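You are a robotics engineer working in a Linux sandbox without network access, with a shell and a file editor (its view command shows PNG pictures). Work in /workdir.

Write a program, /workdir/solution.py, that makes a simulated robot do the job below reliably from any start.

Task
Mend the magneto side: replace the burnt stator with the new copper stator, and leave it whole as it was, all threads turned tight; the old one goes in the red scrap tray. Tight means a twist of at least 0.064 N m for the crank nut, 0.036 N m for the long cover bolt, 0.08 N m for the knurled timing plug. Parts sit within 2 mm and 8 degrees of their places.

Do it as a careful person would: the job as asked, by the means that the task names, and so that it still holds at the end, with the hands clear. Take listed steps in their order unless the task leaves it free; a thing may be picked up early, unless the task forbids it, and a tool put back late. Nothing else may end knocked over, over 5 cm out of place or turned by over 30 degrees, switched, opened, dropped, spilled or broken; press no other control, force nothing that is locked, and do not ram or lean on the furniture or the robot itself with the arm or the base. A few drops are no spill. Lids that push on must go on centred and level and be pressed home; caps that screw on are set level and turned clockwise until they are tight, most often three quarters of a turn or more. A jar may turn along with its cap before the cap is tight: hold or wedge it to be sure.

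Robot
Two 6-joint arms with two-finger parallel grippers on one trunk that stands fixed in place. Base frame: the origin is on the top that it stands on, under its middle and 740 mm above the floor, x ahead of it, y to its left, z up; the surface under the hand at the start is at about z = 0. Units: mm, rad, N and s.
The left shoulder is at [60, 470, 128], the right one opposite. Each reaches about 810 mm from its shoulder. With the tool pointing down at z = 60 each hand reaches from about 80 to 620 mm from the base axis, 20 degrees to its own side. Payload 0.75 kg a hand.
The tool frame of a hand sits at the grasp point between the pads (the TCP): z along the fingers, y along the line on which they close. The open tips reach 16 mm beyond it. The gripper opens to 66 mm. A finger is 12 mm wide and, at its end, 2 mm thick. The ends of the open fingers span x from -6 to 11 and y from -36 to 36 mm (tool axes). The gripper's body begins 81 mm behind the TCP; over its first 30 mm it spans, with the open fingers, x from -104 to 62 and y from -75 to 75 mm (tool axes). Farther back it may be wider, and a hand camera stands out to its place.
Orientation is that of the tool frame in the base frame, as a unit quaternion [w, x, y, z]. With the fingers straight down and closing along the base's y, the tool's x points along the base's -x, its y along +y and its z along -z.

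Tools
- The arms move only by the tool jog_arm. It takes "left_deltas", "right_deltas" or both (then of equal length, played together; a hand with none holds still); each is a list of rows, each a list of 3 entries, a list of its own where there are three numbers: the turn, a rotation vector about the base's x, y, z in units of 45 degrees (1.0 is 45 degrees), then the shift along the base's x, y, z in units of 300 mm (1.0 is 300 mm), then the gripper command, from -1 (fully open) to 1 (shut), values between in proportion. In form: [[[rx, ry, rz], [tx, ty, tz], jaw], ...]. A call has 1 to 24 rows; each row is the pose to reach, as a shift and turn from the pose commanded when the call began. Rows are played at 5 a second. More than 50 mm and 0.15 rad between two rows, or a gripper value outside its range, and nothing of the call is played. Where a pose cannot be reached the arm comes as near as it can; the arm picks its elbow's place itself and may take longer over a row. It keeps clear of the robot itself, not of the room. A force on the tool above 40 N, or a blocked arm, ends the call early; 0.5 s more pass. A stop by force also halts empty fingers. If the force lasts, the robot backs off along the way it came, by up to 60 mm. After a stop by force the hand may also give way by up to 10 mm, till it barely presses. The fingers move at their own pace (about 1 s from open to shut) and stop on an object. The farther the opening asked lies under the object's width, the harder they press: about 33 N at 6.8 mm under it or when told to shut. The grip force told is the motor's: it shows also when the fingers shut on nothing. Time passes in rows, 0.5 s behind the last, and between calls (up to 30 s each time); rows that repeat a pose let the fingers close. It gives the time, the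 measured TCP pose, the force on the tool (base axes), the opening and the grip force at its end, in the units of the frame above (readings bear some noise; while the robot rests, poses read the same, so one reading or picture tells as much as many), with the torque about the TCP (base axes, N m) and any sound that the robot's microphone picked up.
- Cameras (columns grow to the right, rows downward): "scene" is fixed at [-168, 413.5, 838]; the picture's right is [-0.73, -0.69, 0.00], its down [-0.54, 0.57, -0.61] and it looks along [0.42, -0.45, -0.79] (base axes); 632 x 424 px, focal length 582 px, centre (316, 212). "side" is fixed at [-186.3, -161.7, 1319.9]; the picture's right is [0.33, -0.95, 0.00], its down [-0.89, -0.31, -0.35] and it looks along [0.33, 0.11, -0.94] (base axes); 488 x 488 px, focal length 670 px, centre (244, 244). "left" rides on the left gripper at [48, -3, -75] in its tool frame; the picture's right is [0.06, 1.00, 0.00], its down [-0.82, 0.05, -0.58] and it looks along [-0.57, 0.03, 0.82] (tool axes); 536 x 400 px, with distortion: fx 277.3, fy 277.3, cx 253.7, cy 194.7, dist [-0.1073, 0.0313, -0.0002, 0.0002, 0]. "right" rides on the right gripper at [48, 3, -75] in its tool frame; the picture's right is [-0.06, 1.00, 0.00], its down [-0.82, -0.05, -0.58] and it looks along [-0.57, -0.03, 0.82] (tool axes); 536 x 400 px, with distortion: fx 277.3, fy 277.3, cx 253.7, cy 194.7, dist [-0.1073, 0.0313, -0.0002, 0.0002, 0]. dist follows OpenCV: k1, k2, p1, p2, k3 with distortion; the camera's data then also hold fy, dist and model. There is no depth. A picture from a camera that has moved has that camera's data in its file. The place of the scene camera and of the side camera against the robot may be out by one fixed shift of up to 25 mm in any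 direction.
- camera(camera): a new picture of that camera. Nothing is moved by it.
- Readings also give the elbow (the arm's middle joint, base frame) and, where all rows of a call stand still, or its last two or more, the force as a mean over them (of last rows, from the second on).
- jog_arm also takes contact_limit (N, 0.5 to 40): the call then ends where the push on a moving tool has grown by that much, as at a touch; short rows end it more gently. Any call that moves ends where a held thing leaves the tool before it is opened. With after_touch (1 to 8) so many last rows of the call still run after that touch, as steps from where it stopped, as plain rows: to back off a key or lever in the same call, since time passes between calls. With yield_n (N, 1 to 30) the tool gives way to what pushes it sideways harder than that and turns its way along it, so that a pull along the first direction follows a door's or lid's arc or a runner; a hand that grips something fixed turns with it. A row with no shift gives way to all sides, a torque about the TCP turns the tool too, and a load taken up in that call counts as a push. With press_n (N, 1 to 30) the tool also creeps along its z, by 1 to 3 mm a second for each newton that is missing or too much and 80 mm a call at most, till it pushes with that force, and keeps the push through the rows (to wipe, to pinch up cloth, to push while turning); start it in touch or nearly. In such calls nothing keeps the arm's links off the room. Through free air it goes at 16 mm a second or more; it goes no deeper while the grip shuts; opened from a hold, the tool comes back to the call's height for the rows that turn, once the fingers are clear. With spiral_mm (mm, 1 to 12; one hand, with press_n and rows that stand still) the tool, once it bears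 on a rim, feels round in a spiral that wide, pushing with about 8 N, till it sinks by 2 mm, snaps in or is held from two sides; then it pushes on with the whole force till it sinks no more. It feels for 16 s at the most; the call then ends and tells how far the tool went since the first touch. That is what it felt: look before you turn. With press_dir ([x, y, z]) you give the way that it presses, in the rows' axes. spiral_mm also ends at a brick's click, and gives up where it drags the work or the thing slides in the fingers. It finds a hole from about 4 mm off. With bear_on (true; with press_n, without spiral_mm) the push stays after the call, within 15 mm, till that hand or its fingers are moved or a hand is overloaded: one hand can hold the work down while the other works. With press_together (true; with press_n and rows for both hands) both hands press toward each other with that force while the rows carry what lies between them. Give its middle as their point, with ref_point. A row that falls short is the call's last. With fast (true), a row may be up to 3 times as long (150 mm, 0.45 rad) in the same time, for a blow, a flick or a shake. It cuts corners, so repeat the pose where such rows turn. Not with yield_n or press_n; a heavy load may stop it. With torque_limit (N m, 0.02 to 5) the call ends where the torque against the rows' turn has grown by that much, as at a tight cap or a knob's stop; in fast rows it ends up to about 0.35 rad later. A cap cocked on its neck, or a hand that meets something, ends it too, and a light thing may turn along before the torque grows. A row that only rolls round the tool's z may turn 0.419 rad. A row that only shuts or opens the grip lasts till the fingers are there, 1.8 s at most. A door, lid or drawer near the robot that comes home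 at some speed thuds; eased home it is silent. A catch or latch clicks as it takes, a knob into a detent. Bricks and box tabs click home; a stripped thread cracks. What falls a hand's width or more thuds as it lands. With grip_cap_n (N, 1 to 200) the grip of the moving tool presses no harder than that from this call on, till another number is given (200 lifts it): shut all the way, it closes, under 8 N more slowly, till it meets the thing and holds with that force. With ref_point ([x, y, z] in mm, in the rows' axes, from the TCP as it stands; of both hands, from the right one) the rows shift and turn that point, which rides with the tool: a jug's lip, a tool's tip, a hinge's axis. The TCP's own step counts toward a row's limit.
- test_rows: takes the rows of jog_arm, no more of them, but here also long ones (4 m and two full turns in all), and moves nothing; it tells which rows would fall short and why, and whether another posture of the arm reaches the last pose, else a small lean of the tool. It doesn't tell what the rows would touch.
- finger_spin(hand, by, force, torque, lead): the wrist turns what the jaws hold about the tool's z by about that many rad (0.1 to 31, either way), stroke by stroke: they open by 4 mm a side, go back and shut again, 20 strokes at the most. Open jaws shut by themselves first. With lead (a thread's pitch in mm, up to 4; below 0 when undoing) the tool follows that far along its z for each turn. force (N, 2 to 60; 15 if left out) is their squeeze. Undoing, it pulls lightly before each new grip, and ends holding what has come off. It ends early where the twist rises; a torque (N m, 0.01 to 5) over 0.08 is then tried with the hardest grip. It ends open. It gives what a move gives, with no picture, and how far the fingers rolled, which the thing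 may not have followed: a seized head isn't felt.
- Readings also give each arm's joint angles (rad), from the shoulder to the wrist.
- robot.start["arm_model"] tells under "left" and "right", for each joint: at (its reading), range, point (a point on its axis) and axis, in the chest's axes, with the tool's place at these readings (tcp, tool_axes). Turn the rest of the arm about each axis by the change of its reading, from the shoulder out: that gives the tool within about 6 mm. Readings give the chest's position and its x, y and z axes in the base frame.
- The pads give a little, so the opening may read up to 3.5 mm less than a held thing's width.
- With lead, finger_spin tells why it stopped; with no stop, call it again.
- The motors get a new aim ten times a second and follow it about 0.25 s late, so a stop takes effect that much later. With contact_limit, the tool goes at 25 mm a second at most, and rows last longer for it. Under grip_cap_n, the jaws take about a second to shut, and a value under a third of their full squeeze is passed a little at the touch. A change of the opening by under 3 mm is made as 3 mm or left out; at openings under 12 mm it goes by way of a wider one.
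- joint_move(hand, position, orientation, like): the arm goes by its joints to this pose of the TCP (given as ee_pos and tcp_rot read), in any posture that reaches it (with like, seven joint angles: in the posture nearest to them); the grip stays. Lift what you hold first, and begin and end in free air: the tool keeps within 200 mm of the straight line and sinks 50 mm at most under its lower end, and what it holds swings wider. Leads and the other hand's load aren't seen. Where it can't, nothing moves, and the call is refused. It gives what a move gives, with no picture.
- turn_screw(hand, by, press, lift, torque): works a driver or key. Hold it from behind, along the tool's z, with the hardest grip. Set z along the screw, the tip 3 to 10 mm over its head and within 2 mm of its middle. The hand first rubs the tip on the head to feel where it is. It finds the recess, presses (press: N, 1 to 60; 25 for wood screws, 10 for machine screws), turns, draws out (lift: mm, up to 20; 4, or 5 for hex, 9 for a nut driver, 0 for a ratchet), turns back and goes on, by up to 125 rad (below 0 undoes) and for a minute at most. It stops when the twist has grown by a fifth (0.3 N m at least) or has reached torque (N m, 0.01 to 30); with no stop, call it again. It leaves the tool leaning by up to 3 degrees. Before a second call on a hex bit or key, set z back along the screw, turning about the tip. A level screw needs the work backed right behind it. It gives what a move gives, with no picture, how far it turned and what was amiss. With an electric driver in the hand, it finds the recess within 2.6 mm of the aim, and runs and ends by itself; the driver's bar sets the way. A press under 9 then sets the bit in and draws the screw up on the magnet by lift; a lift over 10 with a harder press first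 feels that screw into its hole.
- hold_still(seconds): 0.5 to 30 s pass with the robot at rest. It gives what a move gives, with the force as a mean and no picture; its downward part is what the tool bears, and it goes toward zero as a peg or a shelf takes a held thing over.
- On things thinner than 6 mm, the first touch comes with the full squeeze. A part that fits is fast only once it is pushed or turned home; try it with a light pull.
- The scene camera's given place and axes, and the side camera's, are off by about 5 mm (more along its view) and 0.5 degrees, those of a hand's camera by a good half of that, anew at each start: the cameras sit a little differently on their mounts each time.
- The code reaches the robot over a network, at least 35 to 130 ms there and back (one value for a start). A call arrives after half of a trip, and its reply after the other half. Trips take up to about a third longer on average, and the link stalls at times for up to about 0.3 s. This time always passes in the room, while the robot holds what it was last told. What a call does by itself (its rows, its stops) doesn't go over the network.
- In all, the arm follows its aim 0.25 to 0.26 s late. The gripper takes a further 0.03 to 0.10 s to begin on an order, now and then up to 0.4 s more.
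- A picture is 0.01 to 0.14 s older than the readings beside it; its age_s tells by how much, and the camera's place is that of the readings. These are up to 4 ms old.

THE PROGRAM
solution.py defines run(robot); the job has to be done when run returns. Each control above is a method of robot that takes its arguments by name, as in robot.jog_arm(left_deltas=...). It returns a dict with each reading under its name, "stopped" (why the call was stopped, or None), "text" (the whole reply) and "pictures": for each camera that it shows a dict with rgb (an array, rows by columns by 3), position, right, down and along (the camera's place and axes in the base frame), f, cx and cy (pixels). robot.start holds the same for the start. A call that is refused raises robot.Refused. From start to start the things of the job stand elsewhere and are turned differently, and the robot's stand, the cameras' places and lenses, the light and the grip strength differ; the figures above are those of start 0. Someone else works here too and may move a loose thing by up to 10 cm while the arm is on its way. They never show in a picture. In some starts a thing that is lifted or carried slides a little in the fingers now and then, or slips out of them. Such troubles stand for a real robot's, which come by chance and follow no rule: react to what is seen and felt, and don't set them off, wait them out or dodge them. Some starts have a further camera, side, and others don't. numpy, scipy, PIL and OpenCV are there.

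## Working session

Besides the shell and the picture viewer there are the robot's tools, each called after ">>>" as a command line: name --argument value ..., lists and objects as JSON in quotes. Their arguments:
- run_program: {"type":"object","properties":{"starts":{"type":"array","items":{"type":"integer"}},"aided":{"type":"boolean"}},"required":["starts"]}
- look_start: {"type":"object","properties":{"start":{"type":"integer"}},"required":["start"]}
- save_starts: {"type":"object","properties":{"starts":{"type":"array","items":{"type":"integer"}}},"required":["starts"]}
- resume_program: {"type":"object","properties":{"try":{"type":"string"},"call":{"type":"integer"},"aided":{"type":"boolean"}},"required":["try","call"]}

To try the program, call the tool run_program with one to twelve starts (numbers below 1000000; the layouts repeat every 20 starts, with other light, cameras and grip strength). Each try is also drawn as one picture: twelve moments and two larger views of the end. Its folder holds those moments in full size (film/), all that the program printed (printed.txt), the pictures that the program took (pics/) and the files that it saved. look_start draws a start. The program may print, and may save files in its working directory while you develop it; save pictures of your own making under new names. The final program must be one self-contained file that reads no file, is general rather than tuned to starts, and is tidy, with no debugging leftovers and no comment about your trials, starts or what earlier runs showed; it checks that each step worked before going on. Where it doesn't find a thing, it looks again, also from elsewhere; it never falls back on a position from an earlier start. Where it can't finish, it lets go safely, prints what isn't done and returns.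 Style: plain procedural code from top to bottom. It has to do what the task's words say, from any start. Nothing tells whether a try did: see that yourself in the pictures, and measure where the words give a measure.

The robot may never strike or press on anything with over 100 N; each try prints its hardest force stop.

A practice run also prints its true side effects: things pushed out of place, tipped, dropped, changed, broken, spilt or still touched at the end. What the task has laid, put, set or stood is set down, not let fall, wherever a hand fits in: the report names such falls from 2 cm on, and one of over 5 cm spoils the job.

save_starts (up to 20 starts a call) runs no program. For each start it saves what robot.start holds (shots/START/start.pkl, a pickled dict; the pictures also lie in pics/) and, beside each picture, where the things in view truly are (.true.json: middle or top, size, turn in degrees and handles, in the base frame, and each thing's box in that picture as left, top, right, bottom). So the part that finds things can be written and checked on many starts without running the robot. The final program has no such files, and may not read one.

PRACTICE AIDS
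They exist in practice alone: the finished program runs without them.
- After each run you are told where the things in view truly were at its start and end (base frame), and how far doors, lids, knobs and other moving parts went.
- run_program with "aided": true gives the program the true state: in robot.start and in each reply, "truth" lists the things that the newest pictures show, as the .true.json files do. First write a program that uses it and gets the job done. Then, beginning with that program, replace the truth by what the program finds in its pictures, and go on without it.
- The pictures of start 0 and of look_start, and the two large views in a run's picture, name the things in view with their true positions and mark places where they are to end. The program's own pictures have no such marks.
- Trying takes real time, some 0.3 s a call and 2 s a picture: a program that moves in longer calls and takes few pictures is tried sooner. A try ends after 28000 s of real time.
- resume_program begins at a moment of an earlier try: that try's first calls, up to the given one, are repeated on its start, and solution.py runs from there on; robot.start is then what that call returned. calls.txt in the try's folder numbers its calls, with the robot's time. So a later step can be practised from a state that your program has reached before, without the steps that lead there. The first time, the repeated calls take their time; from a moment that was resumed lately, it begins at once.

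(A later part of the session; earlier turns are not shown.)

```bash
cd /workdir; cat src/50_parts.py
```

```text
# ---------------------------------------------------------------- the parts

def grips(contact, pad, headings, leans=(0,)):
    """Tool poses in a part's frame that put a point of the pads on a point of the part."""
    axes = [spin((degrees - 90) * DEG) @ DOWN @ turn([0, lean * DEG, 0]) for degrees in headings for lean in leans]
    return [Record(R=R, p=np.array(contact) - R @ pad) for R in axes]


def make_part(name, seat, radius, top, load, outline, yaws, all_grips, opening, widths, overhang=0):
    """A part's frame has its origin under its middle, and is not turned when the part is mounted."""
    return Record(name=name, seat=seat * UP, radius=radius, top=top, load=load, outline=outline,
                  yaws=np.array(yaws) * DEG, grips=all_grips, opening=opening, widths=widths, overhang=overhang,
                  R=np.eye(3), t=seat * UP, mounted=True, placed=False, grip=None)


def make_parts():
    any_way, sixths = range(0, 360, 15), range(30, 360, 60)
    stator_grips = [grip for lug in (60, 180, 300)
                    for grip in grips(polar(2.7, lug, 9), (3, 0, 11.5), (lug, lug + 180), (-10, -5, 0, 5, 10))]
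    stator = (58.5, 40, 15, 1, stator_outline, range(0, 120, 5), stator_grips, 66, (53, 60))
    parts = Record(
        cover=make_part('cover', 60, 90, 79, 4, cover_outline, [0], grips(75 * UP, (2, 0, 10), any_way), 46, (26, 31.5), 10),
        nut=make_part('nut', 97, 11, 11, 0, nut_outline, range(0, 60, 10), grips(7 * UP, (2, 0, 11.5), sixths), 32, (15, 19.5)),
        washer=make_part('washer', 94, 13, 3, 0, washer_outline, [0], grips(1.5 * UP, (3, 0, 15), any_way), 36, (20.5, 25)),
        flywheel=make_part('flywheel', 56, 50, 38, 3, flywheel_outline, range(0, 360, 10),
                           grips(33 * UP, (3, 0, 12), sixths), 44, (26.5, 31)),
        burnt=make_part('burnt stator', *stator), copper=make_part('copper stator', *stator))
    parts.copper.mounted = False
    return parts


def poles(degrees):
    """Points on the windings of these poles of a stator."""
    return np.array([polar(radius, bearing, 13) for radius in (27, 32) for bearing in degrees])


COPPER_PATCHES = [(poles((30, 150, 210, 270, 330)), COPPER, 6), (poles((90,)), COPPER, -1),
                  (circle(8, 0, 6), BENCH, 1), (circle(48, 6, 12), BENCH, 1)]
RAISED_HEADS = [(np.vstack([rim(5.19, 73, 12, ANY, bolt) for bolt in BOLTS]), EDGES, 1)]
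RIB_POINTS = np.array([[[way * x, y * np.sqrt(59 ** 2 - x ** 2), 56.5] for y in np.linspace(-1, 1, 41)]
                       for way in (-1, 1) for x in np.r_[31:40:0.25, 45:54:0.25]])


def along_ribs(shot, R, t, within, step):
    """The cover's axes, turned by up to so many degrees until they run along the ribs on its top."""
    def sharpness(axes):
        a, b = (project(shot, (RIB_POINTS + [x, 0, 0]) @ axes.T + t) for x in (-0.25, 0.25))
        slope = sample(shot.channels[..., 0], b) - sample(shot.channels[..., 0], a)
        return (np.mean(np.clip(slope, -0.03, 0.03) * (sample(shot.clear, a) > 0.99), 1) ** 2).sum()

    return max((R @ spin(degrees * DEG) for degrees in np.arange(-within, within, step)), key=sharpness)


def coppery(shot, R, t):
    """How much a stator at this pose looks like the new one, which has copper on all poles but a white one."""
    copper, white = (sample(shot.materials[..., COPPER], project(shot, points @ R.T + t)).mean()
                     for points, _, _ in COPPER_PATCHES[:2])
    return copper - white / 2


def fit_part(shot, part, R, t, spread, ranges=(6, 4, 3, 2, 2)):
    """The part's pose near a guess, and whether the picture bears it out."""
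    found = fit(shot, part.outline, R, t, spread, ranges)
    if part.name == 'cover':
        found.R = along_ribs(shot, turn(np.cross(R[:, 2], found.R[:, 2])) @ R, found.t, 4, 0.1)
    found.whole = found.count / len(part.outline((shot.t - t) @ R)[0])
    found.good = found.share > (0.6 if part.radius > 20 else 0.75) and found.whole > 0.35
    return found


def examine(shot, part, guess):
    """Fit a part where the search has put it, and settle which way round it lies."""
    spread, R = [5, 5, 2, 1e-3, 1e-3, 0.15], guess.R
    found = fit(shot, part.outline, R, guess.t, spread)
    if part.name == 'cover':
        ribs = heading(along_ribs(shot, R, found.t, 90, 1)[:, 0])
        R = search(shot, RAISED_HEADS, found.t, 3, 1, [ribs, ribs + np.pi])[0].R
    found = fit_part(shot, part, R, guess.t, spread) if 'stator' not in part.name else max(
        (fit_part(shot, part, spin(yaw) @ R, guess.t, spread) for yaw in (0, 60 * DEG)), key=lambda each: each.count)
    if 'stator' in part.name:
        found.R = max((found.R @ spin(third * 120 * DEG) for third in range(3)), key=lambda R: coppery(shot, R, found.t))
        found.good &= (coppery(shot, found.R, found.t) > 0.4) == (part.name == 'copper stator')
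    return found


def resting_places(part, near):
    """Where a loose part may lie: the middle and radius of each level area."""
    places = [(near * FLAT, 260), (world.tray + 4 * UP, 50)]
    if span(near) < 260:
        places += [(part.seat, 3), (np.array([0, -40, 51]), 140)]
        if part.radius < 20:
            places += [(81 * UP, 50), (part.seat + 7 * UP, 3)]
    if part.radius < 20 and world.parts.cover.placed:
        places.append((world.parts.cover.t + 55 * UP, 65))
    return places


def spot_part(shot, part, places):
    """The part lying level in one of these places, or None."""
    candidates = []
    for middle, radius in places:
        patches = edge_patches(part.outline, (shot.t - middle) * UP)
        for guess in search(shot, patches, middle, radius, 1.25 if part.radius < 20 else 2, part.yaws, 3):
            on_post = min(span(guess.t - [*post, 0]) for post in (SPROCKET, SWITCH)) < 12
            supported = middle[2] != 51 or on_map(world.from_engine, guess.t) < 1
            if guess.score > 0.3 and supported and not on_post:
                found = examine(shot, part, guess)
                note(' guess', part.name, round(guess.score, 2), found.t, round(heading(found.R[:, 0]) / DEG, 1), round(found.share, 2), round(found.whole, 2), found.good, round(coppery(shot, found.R, found.t), 2))
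                if found.good and found.whole > 0.55:
                    candidates.append(found)
    return max(candidates, key=lambda found: found.count, default=None)


def find(arm, part):
    """Look for a loose part: first where it was last, then from other sides and from places round about."""
    jaws(arm, 66)
    last, distance = part.t * FLAT, 270 if part.radius > 20 else 240
    views = [(last, distance, 0), (last, distance + 60, 1.8), (last, distance + 60, -1.8)]
    views += [(last + offset, distance + 60, 0) for offset in circle(170, 0, 6)]
    for target, distance, angle in views:
        shot = look_at(arm, target, distance + 50 * (span(target) < 130), angle, part.spot)
        found = spot_part(shot, part, resting_places(part, target))
        if found:
            part.R, part.t = spin(heading(found.R[:, 0])), found.t
            note('found', part.name, part.t, round(heading(part.R[:, 0]) / DEG, 1), true(part.name))
            return True
    return False


def lies_at(arm, part, R, t):
    """Whether a picture from where the hand stands shows the part at this pose."""
    found = fit_part(shoot(arm), part, R, t, [2, 2, 2, 0.02, 0.02, 0.05])
    note(' lies', part.name, found.t - t, turn_vector(found.R @ R.T) / DEG, round(found.share, 2), round(found.whole, 2), true(part.name))
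    return found.good and np.linalg.norm(found.t - t) < 2.2 and np.linalg.norm(turn_vector(found.R @ R.T)) < 6 * DEG


# ---------------------------------------------------------------- picking up and setting down

def tool_at(grip, R, t, height=0.0):
    """The tool pose that goes with this grip when the part has this pose, raised by a height."""
    return t + R @ grip.p + height * UP, R @ grip.R


def choose_grip(arm, part, places):
    """The grip that suits the wrist's range, the arm's reach and the surroundings best at all these places."""
    def cost(grip):
        total = 20 * (1 + grip.R[2, 2])
        for p, R in (tool_at(grip, *place) for place in places):
            rolled = abs(roll_for(arm, p, R))
            total += 0.05 * rolled ** 2 + 20 * ramp(rolled, 2.6, 3.0) + ramp(stretch(arm, p + 50 * UP, R), 555, 605) * 6
            total += crowding(p, R, part) + 10 * (not clears_pole(p, R))
        return total

    return min(part.grips, key=cost)


def shut_on(arm, part, grip):
    """Shut the fingers. Whether the opening then shows that they hold the part."""
    jaws(arm, 0, grip_cap_n=200)
    note('shut', part.name, arm.width, pose(arm)[0], true(part.name))
    if not part.widths[0] < arm.width < part.widths[1]:
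        return False
    arm.held, arm.load, part.grip, part.placed = part, part.load, grip, False
    return True


def release(arm, width):
    """Take the load off the arm and open the fingers. The part's place is kept for the next look."""
    part, arm.held, arm.load = arm.held, None, 0.0
    if part:
        p, R = pose(arm)
        axes = R @ part.grip.R.T
        part.R, part.t = spin(heading(axes[:, 0])), p - axes @ part.grip.p
        swing(arm, arm.q)
    jaws(arm, width)


def grip_mounted(arm, part, goal):
    """Grip a part in its place on the engine. A wrong opening tells whether the fingers were too high or low."""
    part.R, part.t, height = np.eye(3), part.seat, 0.0
    grip = choose_grip(arm, part, [(part.R, part.t), goal])
    for attempt in range(5):
        if attempt % 2 == 0:
            jaws(arm, 66)
            travel(arm, *tool_at(grip, part.R, part.t, 45))
            sight_engine(arm)
        jaws(arm, part.opening)
        go(arm, *tool_at(grip, part.R, part.t, 15), within=1.0, height_within=2.0)
        go(arm, *tool_at(grip, part.R, part.t, height), height_within=0.7)
        if shut_on(arm, part, grip):
            return
        height += 0.9 if arm.width > part.widths[1] else -0.9
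        jaws(arm, part.opening)
    rise(arm, 40)
    part.mounted = False


def grip_loose(arm, part, goal):
    """Grip a part that has been found, looking again on the way down in case it has been moved."""
    grip = choose_grip(arm, part, [(part.R, part.t), goal])
    travel(arm, *tool_at(grip, part.R, part.t, 50))
    for height in (50, 15):
        found = fit_part(shoot(arm), part, part.R, part.t, [3, 3, 1, 1e-3, 1e-3, 0.05], (8, 5, 3, 2, 2))
        note(' again', found.t - part.t, round(heading(found.R[:, 0]) / DEG, 1), round(found.share, 2), round(found.whole, 2))
        if not found.good:
            rise(arm, 55 - height)
            return
        part.R, part.t = spin(heading(found.R[:, 0])), found.t
        if height > 15:
            jaws(arm, part.opening)
            go(arm, *tool_at(grip, part.R, part.t, 15), within=1.0, height_within=2.0)
    if part.name == 'washer' and span(part.t) > 5:
        go(arm, *tool_at(grip, part.R, part.t, 3), height_within=1.5)
        note(' touch', lower(arm, *tool_at(grip, part.R, part.t), 4))
    else:
        go(arm, *tool_at(grip, part.R, part.t), height_within=0.8)
    if not shut_on(arm, part, grip):
        jaws(arm, part.opening)
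        rise(arm, 40)


def check_hold(arm, supported):
    """Measure in a picture how the part sits in the fingers. Gives how far its rim has moved since the last time."""
    part, (p, R), shot = arm.held, pose(arm), shoot(arm)
    shot.R, shot.t = R.T @ shot.R, (shot.t - p) @ R
    axes, middle = part.grip.R.T, -part.grip.p @ part.grip.R
    tilt = 1e-3 if supported or part.radius < 20 else 0.04
    spread = [2, 1.5, 0.2 if supported else 1.5, tilt / 4, tilt, 1e-3 if part.name in ('cover', 'washer') else 0.04]
    found = fit_part(shot, part, axes, middle, spread, (8, 6, 4, 3, 2, 2))
    change = np.linalg.norm(found.t - middle) + part.radius * np.linalg.norm(turn_vector(found.R @ axes.T))
    note(' hold', part.name, found.t - middle, turn_vector(found.R @ axes.T) / DEG, round(found.share, 2), round(found.whole, 2), true(part.name))
    if found.share < 0.5:
        return np.inf
    part.grip = Record(R=found.R.T, p=-found.t @ found.R)
    return change


def lift_off(arm):
    """Draw the held part straight up until it is clear of the crank."""
    part, (p, R) = arm.held, pose(arm)
    clear = 118 + part.overhang + part.grip.p[2]
    for z in (p[2] + 12, p[2] + 30, clear, clear):
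        if pose(arm)[0][2] < clear - 3:
            glide(arm, p * FLAT + min(z, clear) * UP, R, 12)
    note('lifted', part.name, pose(arm)[0], true(part.name))
    if pose(arm)[0][2] < clear - 8:
        raise Stuck(f'the {part.name} does not come off')
    part.mounted = False


def set_down(arm, place):
    """Lower the held part until the bench bears it, and let go."""
    part = arm.held
    travel(arm, *tool_at(part.grip, np.eye(3), place, 14))
    height = lower(arm, *tool_at(part.grip, np.eye(3), place), 14)
    note('down', part.name, round(height, 1), true(part.name))
    if height > 12:
        rise(arm, 20)
        raise Stuck(f'the {part.name} meets something where it is to be set down')
    release(arm, part.opening)
    part.placed = True
    rise(arm, 30)


def handle(arm, part, goal, deliver):
    """Pick a part up and deliver it. If it is missed or slips out, look for it and begin again."""
    unseen = 0
    for _ in range(9):
        try:
            if not arm.held and part.mounted:
                grip_mounted(arm, part, goal)
            elif not arm.held and find(arm, part):
                grip_loose(arm, part, goal)
                if arm.held:
                    check_hold(arm, True)
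            elif not arm.held:
                unseen += 1
                part.mounted = span(part.t) < 30
                if unseen > 1:
                    raise Stuck(f'the {part.name} was not found')
            if arm.held:
                if span(part.t) < 20:
                    lift_off(arm)
                return deliver()
        except Lost as trouble:
            note('LOST', trouble, pose(arm)[0], true(part.name))
            release(arm, 66)
            part.mounted = False
            rise(arm, 20)
    raise Stuck(f'the {part.name} could not be moved')


def put_aside(arm, part):
    handle(arm, part, (np.eye(3), part.spot), lambda: set_down(arm, part.spot))


def thread_on(arm, part, guided, rest, slack, axes=np.eye(3)):
    """Lower the held part over the crank, from the height at which it is guided to that at which it rests."""
    travel(arm, *tool_at(part.grip, axes, part.seat, 118 + part.overhang - part.seat[2]))
    for attempt, offset in enumerate([np.zeros(3)] * 2 + list(circle(1.2, 0, 4))):
        if part.radius > 20 and check_hold(arm, False) > 9:
            break
        turned = spin((0, 0, 3, -3, 6, -6)[attempt] * DEG * (part.name == 'flywheel')) @ axes
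        go(arm, *tool_at(part.grip, turned, part.seat + offset, guided + 8), within=1.2, height_within=3.0)
        go(arm, *tool_at(part.grip, turned, part.seat + offset, guided), within=0.6, height_within=2.0)
        note(' over', part.name, pose(arm)[0], true(part.name))
        height = lower(arm, *tool_at(part.grip, turned, part.seat + offset, rest), 10)
        note(' rests', part.name, round(height, 1), pose(arm)[0], true(part.name))
        if height < slack:
            return
        glide(arm, *tool_at(part.grip, axes, part.seat, guided + 8), 12)
    lift_off(arm)
    set_down(arm, part.spot)
    raise Lost(f'the {part.name} does not go into its place as it is held')
```

```bash
cd /workdir; cat src/55_threads.py src/60_job.py src/90_dev.py
```

```text
# ---------------------------------------------------------------- threads

# For each kind: the TCP's height when it is tight, the pitch and the length of the thread, the opening
# to come with, the widths that the fingers may then show, their squeeze in N and the twist to reach in N m.
BOLT = Record(name='cover bolt', z=135, pitch=1.0, length=6.5, opening=20, widths=(8, 12), squeeze=22, twist=0.14)
NUT = Record(name='crank nut', z=115.5, pitch=1.25, length=7.2, opening=32, widths=(15, 19.5), squeeze=30, twist=0.19)
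PLUG = Record(name='timing plug', z=145, pitch=0.0, length=0.0, opening=44, widths=(26, 31.5), squeeze=200, twist=0.2)
WRIST_STIFFNESS = 10.0


def stroke_ends(arm, p):
    """The angles of the last joint at the clockwise and anticlockwise end of a stroke that clears the pole."""
    ends = []
    for way in (-arm.side, arm.side):
        angles = way * np.linspace(0, ROLL_END, 28)
        ends.append(angles[np.cumprod([clears_pole(p, upright(arm, p, angle)) for angle in angles]).sum() - 1])
    return ends


def come_over(arm, p):
    """Come above a head with open fingers and check the calibration there."""
    jaws(arm, 66)
    travel(arm, p + 45 * UP, leaning(arm, p + 45 * UP, upright(arm, p)))
    sight_engine(arm)


def take_head(arm, kind, p, angle, squeeze):
    """Roll back to the start of a stroke and shut the middle of the pads on a head."""
    R = upright(arm, p, angle)
    for attempt in range(4):
        if arm.width < kind.widths[0]:
            rise(arm, 25)
        jaws(arm, kind.opening)
        roll(arm, angle)
        at = p - 2 * R[:, 0]
        if pose(arm)[0][2] > p[2] + 15:
            go(arm, at + 14 * UP, R, within=1.5, height_within=2.5)
            glide(arm, at, R)
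        settle(arm, at, R, 1.0, 1.3)
        jaws(arm, 0, grip_cap_n=squeeze)
        if kind.widths[0] < arm.width < kind.widths[1]:
            return
        note('MISS', kind.name, arm.width, pose(arm)[0], at)
        p = p + (1 if arm.width > kind.widths[1] else -1) * UP
        leave_head(arm, kind)
        come_over(arm, p)
    raise Stuck(f'the fingers do not find the {kind.name}')


def leave_head(arm, kind):
    if arm.width > kind.widths[0]:
        jaws(arm, kind.opening)
    rise(arm, 35)
    roll(arm, 0)


def unscrew(arm, kind, middle):
    """Undo a thread stroke by stroke until a light pull shows that it is free. Ends holding the head."""
    low = middle + kind.z * UP
    tight_end, loose_end = stroke_ends(arm, low)
    come_over(arm, low)
    undone = 0.0
    for _ in range(24):
        take_head(arm, kind, low + min(undone, kind.length) * UP, tight_end, 200)
        roll(arm, loose_end)
        if arm.width < kind.widths[0]:
            continue
        undone += kind.pitch * abs(arm.q[5] - tight_end) / (2 * np.pi)
        if undone > kind.length + 0.5 * kind.pitch:
            z = pose(arm)[0][2]
            rise(arm, 8)
            note('pull', kind.name, round(undone, 1), round(pose(arm)[0][2] - z, 1), arm.width, true(kind.name))
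            if pose(arm)[0][2] > z + 4.5 and kind.widths[0] < arm.width:
                return
            swing(arm, arm.q)
    raise Stuck(f'the {kind.name} does not come free')


def wring(arm, kind):
    """Turn on in small steps until the wrist's lag shows the wanted twist. Whether it got there."""
    for _ in range(10):
        roll(arm, arm.aim[5] - arm.side * 0.01)
        twist = arm.side * (arm.q[5] - arm.aim[5]) * WRIST_STIFFNESS
        note(' twist', round(twist, 2), DEV.last[arm.name + '_moment'][2], arm.width, arm.q[5] / DEG)
        if not kind.widths[0] < arm.width < kind.widths[1]:
            break
        if twist > kind.twist:
            roll(arm, arm.q[5])
            return True
    return False


def tighten(arm, kind, middle):
    """Do a thread up stroke by stroke until it has run in and takes the wanted twist."""
    low = middle + kind.z * UP
    tight_end, loose_end = stroke_ends(arm, low)
    left = kind.length
    for _ in range(20):
        take_head(arm, kind, low + max(left, 0) * UP, loose_end if kind.length else 0, kind.squeeze)
        begun = arm.q[5]
        stopped = not kind.length or roll(arm, tight_end, torque_limit=0.08)['stopped']
        left -= kind.pitch * abs(arm.q[5] - begun) / (2 * np.pi)
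        if stopped and arm.width > kind.widths[0] and wring(arm, kind):
            note('tight', kind.name, 'left', round(left, 1), true(kind.name))
            leave_head(arm, kind)
            if left > 2:
                raise Stuck(f'the {kind.name} jams before it has run in')
            return
    raise Stuck(f'the {kind.name} does not get tight')


# ---------------------------------------------------------------- the job

TRAY_PATCHES = [(square(50, 8), RED, 1), (square(50, 8), BENCH, -1), (square(72, 20), RED, -1),
                (square(72, 20), BENCH, 1), (square(62, 22), EDGES, 1)]


def spot_tray(shot, near, radius, step):
    """The likeliest place of the scrap tray in a picture, leaving out what a held stator hides."""
    if shot.arm.held:
        cv2.fillConvexPoly(shot.clear, np.int32(project(shot, circle(44, -8, 16) + pose(shot.arm)[0])), 0)
    return search(shot, TRAY_PATCHES, near * FLAT, radius, step, np.arange(0, 90, 5) * DEG)[0]


def survey(robot):
    """Calibrate the arms, map the bench, find the tray and the new stator and choose places for the parts."""
    begin(robot)
    find_engine(robot.start)
    for arm in world.arms:
        overlook(arm, 0)
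    shots, parts = [], world.parts
    for arm in world.arms:
        shots += calibrate(arm)
        for degrees in (70, 35, -30, 0):
            overlook(arm, degrees)
            shots.append(shoot(arm, True))
        arm.parked = True
    map_bench(shots)
    tray = max((spot_tray(shot, shot.t, 280, 4) for shot in shots), key=lambda guess: guess.score)
    yaws = np.arange(0, 360, 10) * DEG
    copper = max((search(shot, COPPER_PATCHES, shot.t * FLAT, 280, 4, yaws)[0] for shot in shots),
                 key=lambda guess: guess.score)
    note('tray', tray.t, tray.score, 'copper', copper.t, copper.score, true('red tray'), true('copper'))
    if tray.score < 0.4 or copper.score < 0.25:
        raise Stuck('the scrap tray or the copper stator was not found')
    world.tray = parts.burnt.spot = tray.t
    parts.copper.t = parts.copper.spot = copper.t
    parts.copper.placed = True
    world.room = np.minimum(world.room, around(tray.t) - 75)
    empty = np.where(around(copper.t) < 90, np.minimum(world.from_engine, world.headroom), world.room)
    world.room = np.minimum(world.room, around(copper.t) - 45)
    choose_spots([parts.washer, parts.nut, parts.flywheel, parts.cover], [tray.t, copper.t])
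    world.room = np.float32(empty)


def bolts_in_turn():
    """The bolts, with those first that the other arm than the one for the crank has to turn."""
    return sorted(BOLTS, key=lambda bolt: nearest_arm(bolt) is world.arm)


def undo_bolts():
    """The loose bolts stay in their sleeves in the cover."""
    for bolt in bolts_in_turn():
        arm = nearest_arm(bolt)
        unscrew(arm, BOLT, bolt)
        rise(arm, -7)
        leave_head(arm, BOLT)


def take_off_cover():
    put_aside(world.arm, world.parts.cover)
    world.outline = open_engine_outline


def take_off_nut():
    arm, nut = world.arm, world.parts.nut
    unscrew(arm, NUT, CRANK)
    shut_on(arm, nut, choose_grip(arm, nut, [(np.eye(3), nut.spot)]))
    nut.mounted = False
    put_aside(arm, nut)


def find_tray(arm):
    for angle in (0, 2, -2):
        tray = spot_tray(look_at(arm, world.tray, 300, angle, CRANK), world.tray, 200, 2)
        note('tray', tray.t, tray.score, true('red tray'))
        if tray.score > (0.3 if arm.held else 0.5):
            world.tray = world.parts.burnt.spot = tray.t
            return
    raise Stuck('the scrap tray was not found')


def scrap_burnt_stator():
    arm, stator = nearest_arm(world.tray), world.parts.burnt

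    def deliver():
        for _ in range(3):
            travel(arm, *tool_at(stator.grip, np.eye(3), world.tray, 32))
            tray = spot_tray(shoot(arm), world.tray, 130, 2)
            note('tray', tray.t, tray.score, true('red tray'))
            if tray.score > 0.15 and span(tray.t - world.tray) < 22:
                break
            find_tray(arm)
        set_down(arm, world.tray + 4 * UP)
        rise(arm, 20)
        if not spot_part(shoot(arm), stator, [(world.tray + 4 * UP, 22)]):
            raise Lost('the burnt stator does not lie in the tray')

    jaws(arm, 66)
    find_tray(arm)
    handle(arm, stator, (np.eye(3), world.tray), deliver)


def fit_copper_stator():
    stator = world.parts.copper
    arm = nearest_arm(stator.t)

    def deliver():
        world.snapped = False
        thread_on(arm, stator, 19, 1, 3)
        q = arm.q
        for newtons in (8, 12, 15, 18, 21, 24):
            if not world.snapped:
                reply = press(arm, q, newtons)
                note(' press', newtons, pose(arm)[0], reply[arm.name + '_force'], true('copper'))
        if not world.snapped:
            raise Stuck('the copper stator does not snap home')
        let_go_in_place(arm, stator)

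    grip = choose_grip(arm, stator, [(np.eye(3), stator.seat)])
    jaws(arm, 66)
    travel(arm, *tool_at(grip, np.eye(3), stator.seat, 55))
    sight_engine(arm)
    handle(arm, stator, (np.eye(3), stator.seat), deliver)


def let_go_in_place(arm, part):
    release(arm, part.opening)
    rise(arm, 45)
    jaws(arm, 66)
    if not lies_at(arm, part, np.eye(3), part.seat):
        raise Lost(f'the {part.name} does not sit in its place')


def refit(part, guided):
    def deliver():
        thread_on(world.arm, part, guided, 0, 3)
        let_go_in_place(world.arm, part)

    handle(world.arm, part, (np.eye(3), part.seat), deliver)


def refit_washer():
    """The washer may catch on the thread, down which it slides once it is let go. A pinch shows it in place."""
    arm, washer = world.arm, world.parts.washer

    def deliver():
        thread_on(arm, washer, 18, 0, 14)
        release(arm, washer.opening)
        for height in (0.5, 1.3, -0.3, 2.1):
            go(arm, *tool_at(washer.grip, np.eye(3), washer.seat, height), height_within=0.7)
            jaws(arm, 0)
            note(' pinch', arm.width, pose(arm)[0], true('washer'))
            there = washer.widths[0] < arm.width < washer.widths[1]
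            jaws(arm, washer.opening)
            if there:
                return rise(arm, 40)
        raise Lost('the washer is not on the crank')

    handle(arm, washer, (np.eye(3), washer.seat), deliver)


def refit_nut():
    arm, nut = world.arm, world.parts.nut

    def deliver():
        axes = upright(arm, CRANK, stroke_ends(arm, CRANK)[1]) @ nut.grip.R.T
        thread_on(arm, nut, 16, NUT.length, 4.8, spin(heading(axes[:, 0])))
        release(arm, 24)

    handle(arm, nut, (np.eye(3), nut.seat), deliver)
    tighten(arm, NUT, CRANK)


def refit_cover():
    refit(world.parts.cover, 17)
    world.outline = closed_engine_outline


def tighten_bolts():
    for bolt in bolts_in_turn():
        come_over(nearest_arm(bolt), bolt + BOLT.z * UP)
        tighten(nearest_arm(bolt), BOLT, bolt)


def tighten_plug():
    come_over(world.arm, PLUG.z * UP)
    tighten(world.arm, PLUG, CRANK)


def stand_clear():
    """Set down what is still held, open the fingers and take both hands away."""
    for arm in world.arms:
        if arm.held and span(pose(arm)[0]) > 20:
            set_down(arm, arm.held.spot)
        release(arm, max(arm.width, 40))
        if pose(arm)[0][2] < 180:
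            rise(arm, 40)
        park(arm)


def run(robot):
    world.parts = parts = make_parts()
    steps = [('survey the bench', lambda: survey(robot)),
             ('undo the cover bolts', undo_bolts),
             ('take off the cover', take_off_cover),
             ('take off the crank nut', take_off_nut),
             ('take off the washer', lambda: put_aside(world.arm, parts.washer)),
             ('take off the flywheel', lambda: put_aside(world.arm, parts.flywheel)),
             ('put the burnt stator in the scrap tray', scrap_burnt_stator),
             ('fit the copper stator', fit_copper_stator),
             ('refit the flywheel', lambda: refit(parts.flywheel, 33)),
             ('refit the washer', refit_washer),
             ('refit and tighten the crank nut', refit_nut),
             ('refit the cover', refit_cover),
             ('tighten the cover bolts', tighten_bolts),
             ('tighten the timing plug', tighten_plug)]
    done = 0
    try:
        for name, step in steps:
            note('==', name)
            step()
            done += 1
        print('The stator is replaced and the engine is whole again.')
    except (Stuck, Lost, robot.Refused) as trouble:
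        note('STUCK', trouble)
        print(f'Stopped because {trouble}. Not done:', '; '.join(name for name, _ in steps[done:]))
    try:
        if done:
            stand_clear()
    except (Stuck, Lost, robot.Refused) as trouble:
        print(f'The hands are not clear, because {trouble}.')

# ==== development only
import pickle, sys, os, traceback, zlib
np.set_printoptions(precision=2, suppress=True, linewidth=200)
DEV = Record(calls=0, truth=None, clock=0, out=None, last=None)
def note(*a):
    print('[%d %.0f]' % (DEV.calls, DEV.clock), *[round(float(x), 2) if isinstance(x, (float, np.floating)) else x for x in a], file=DEV.out, flush=True)
def dev_load(folder):
    out = []
    with open(folder + '/rec.pkl', 'rb') as f:
        while True:
            try: out.append(pickle.load(f))
            except EOFError: return out
class DevEnd(BaseException): pass
class DevRobot:
    def __init__(self, robot, resume=None):
        self.robot = robot; self.old = dev_load('/workdir/runs/' + resume[0])[:resume[1] + 1] if resume else []
        self.Refused = robot.Refused if robot else type('Refused', (Exception,), {})
        self.f = open('rec.pkl', 'wb') if robot else None
        self.start = self.old[0][2] if resume else robot.start
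        DEV.calls = 0; DEV.truth = self.start.get('truth'); DEV.crank = ([np.array(t['centre']) * FLAT for t in DEV.truth or [] if 'plug' in t['name']] + [None])[0]
        if robot: pickle.dump(('start', {}, self.start), self.f)
    def __getattr__(self, name):
        def f(**k):
            DEV.calls += 1
            if DEV.calls < len(self.old):
                n, k, r = self.old[DEV.calls]
                if n != name: raise RuntimeError('replay differs at %d: %s for %s' % (DEV.calls, name, n))
            elif self.robot is None: raise DevEnd()
            else:
                try: r = getattr(self.robot, name)(**k)
                except self.Refused as e: r = {'refused': str(e)}
            if self.f: pickle.dump((name, k, r), self.f); self.f.flush()
            if 'refused' in r: note('REFUSED', name, r['refused']); raise self.Refused(r['refused'])
            DEV.truth = r.get('truth', DEV.truth); DEV.clock = r.get('clock', DEV.clock); DEV.last = r
            if r.get('stopped') and 'torque' not in r['stopped']: note('STOP', r['stopped'][:110])
            for l in r['text'].split('\n'):
                if 'heard' in l: note(l)
            return r
        return f
def true(name):
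    if DEV.crank is None: return ''
    return ' '.join('T%s y%d t%d' % (np.round(np.array(t['centre']) - DEV.crank).astype(int).tolist(), wrap(t['yaw'] + 90, 360), t['tilt']) for t in DEV.truth or [] if name.split()[-1] in t['name'] and name.split()[0] in t['name'] and 'centre' in t and not (name == 'cover' and 'bolt' in t['name']))
real_run = run
def run(robot):
    DEV.out = open('log.txt', 'w')
    try: real_run(DevRobot(robot, RESUME))
    except Exception: traceback.print_exc(file=DEV.out); print('CRASH', traceback.format_exc()[-300:])
```

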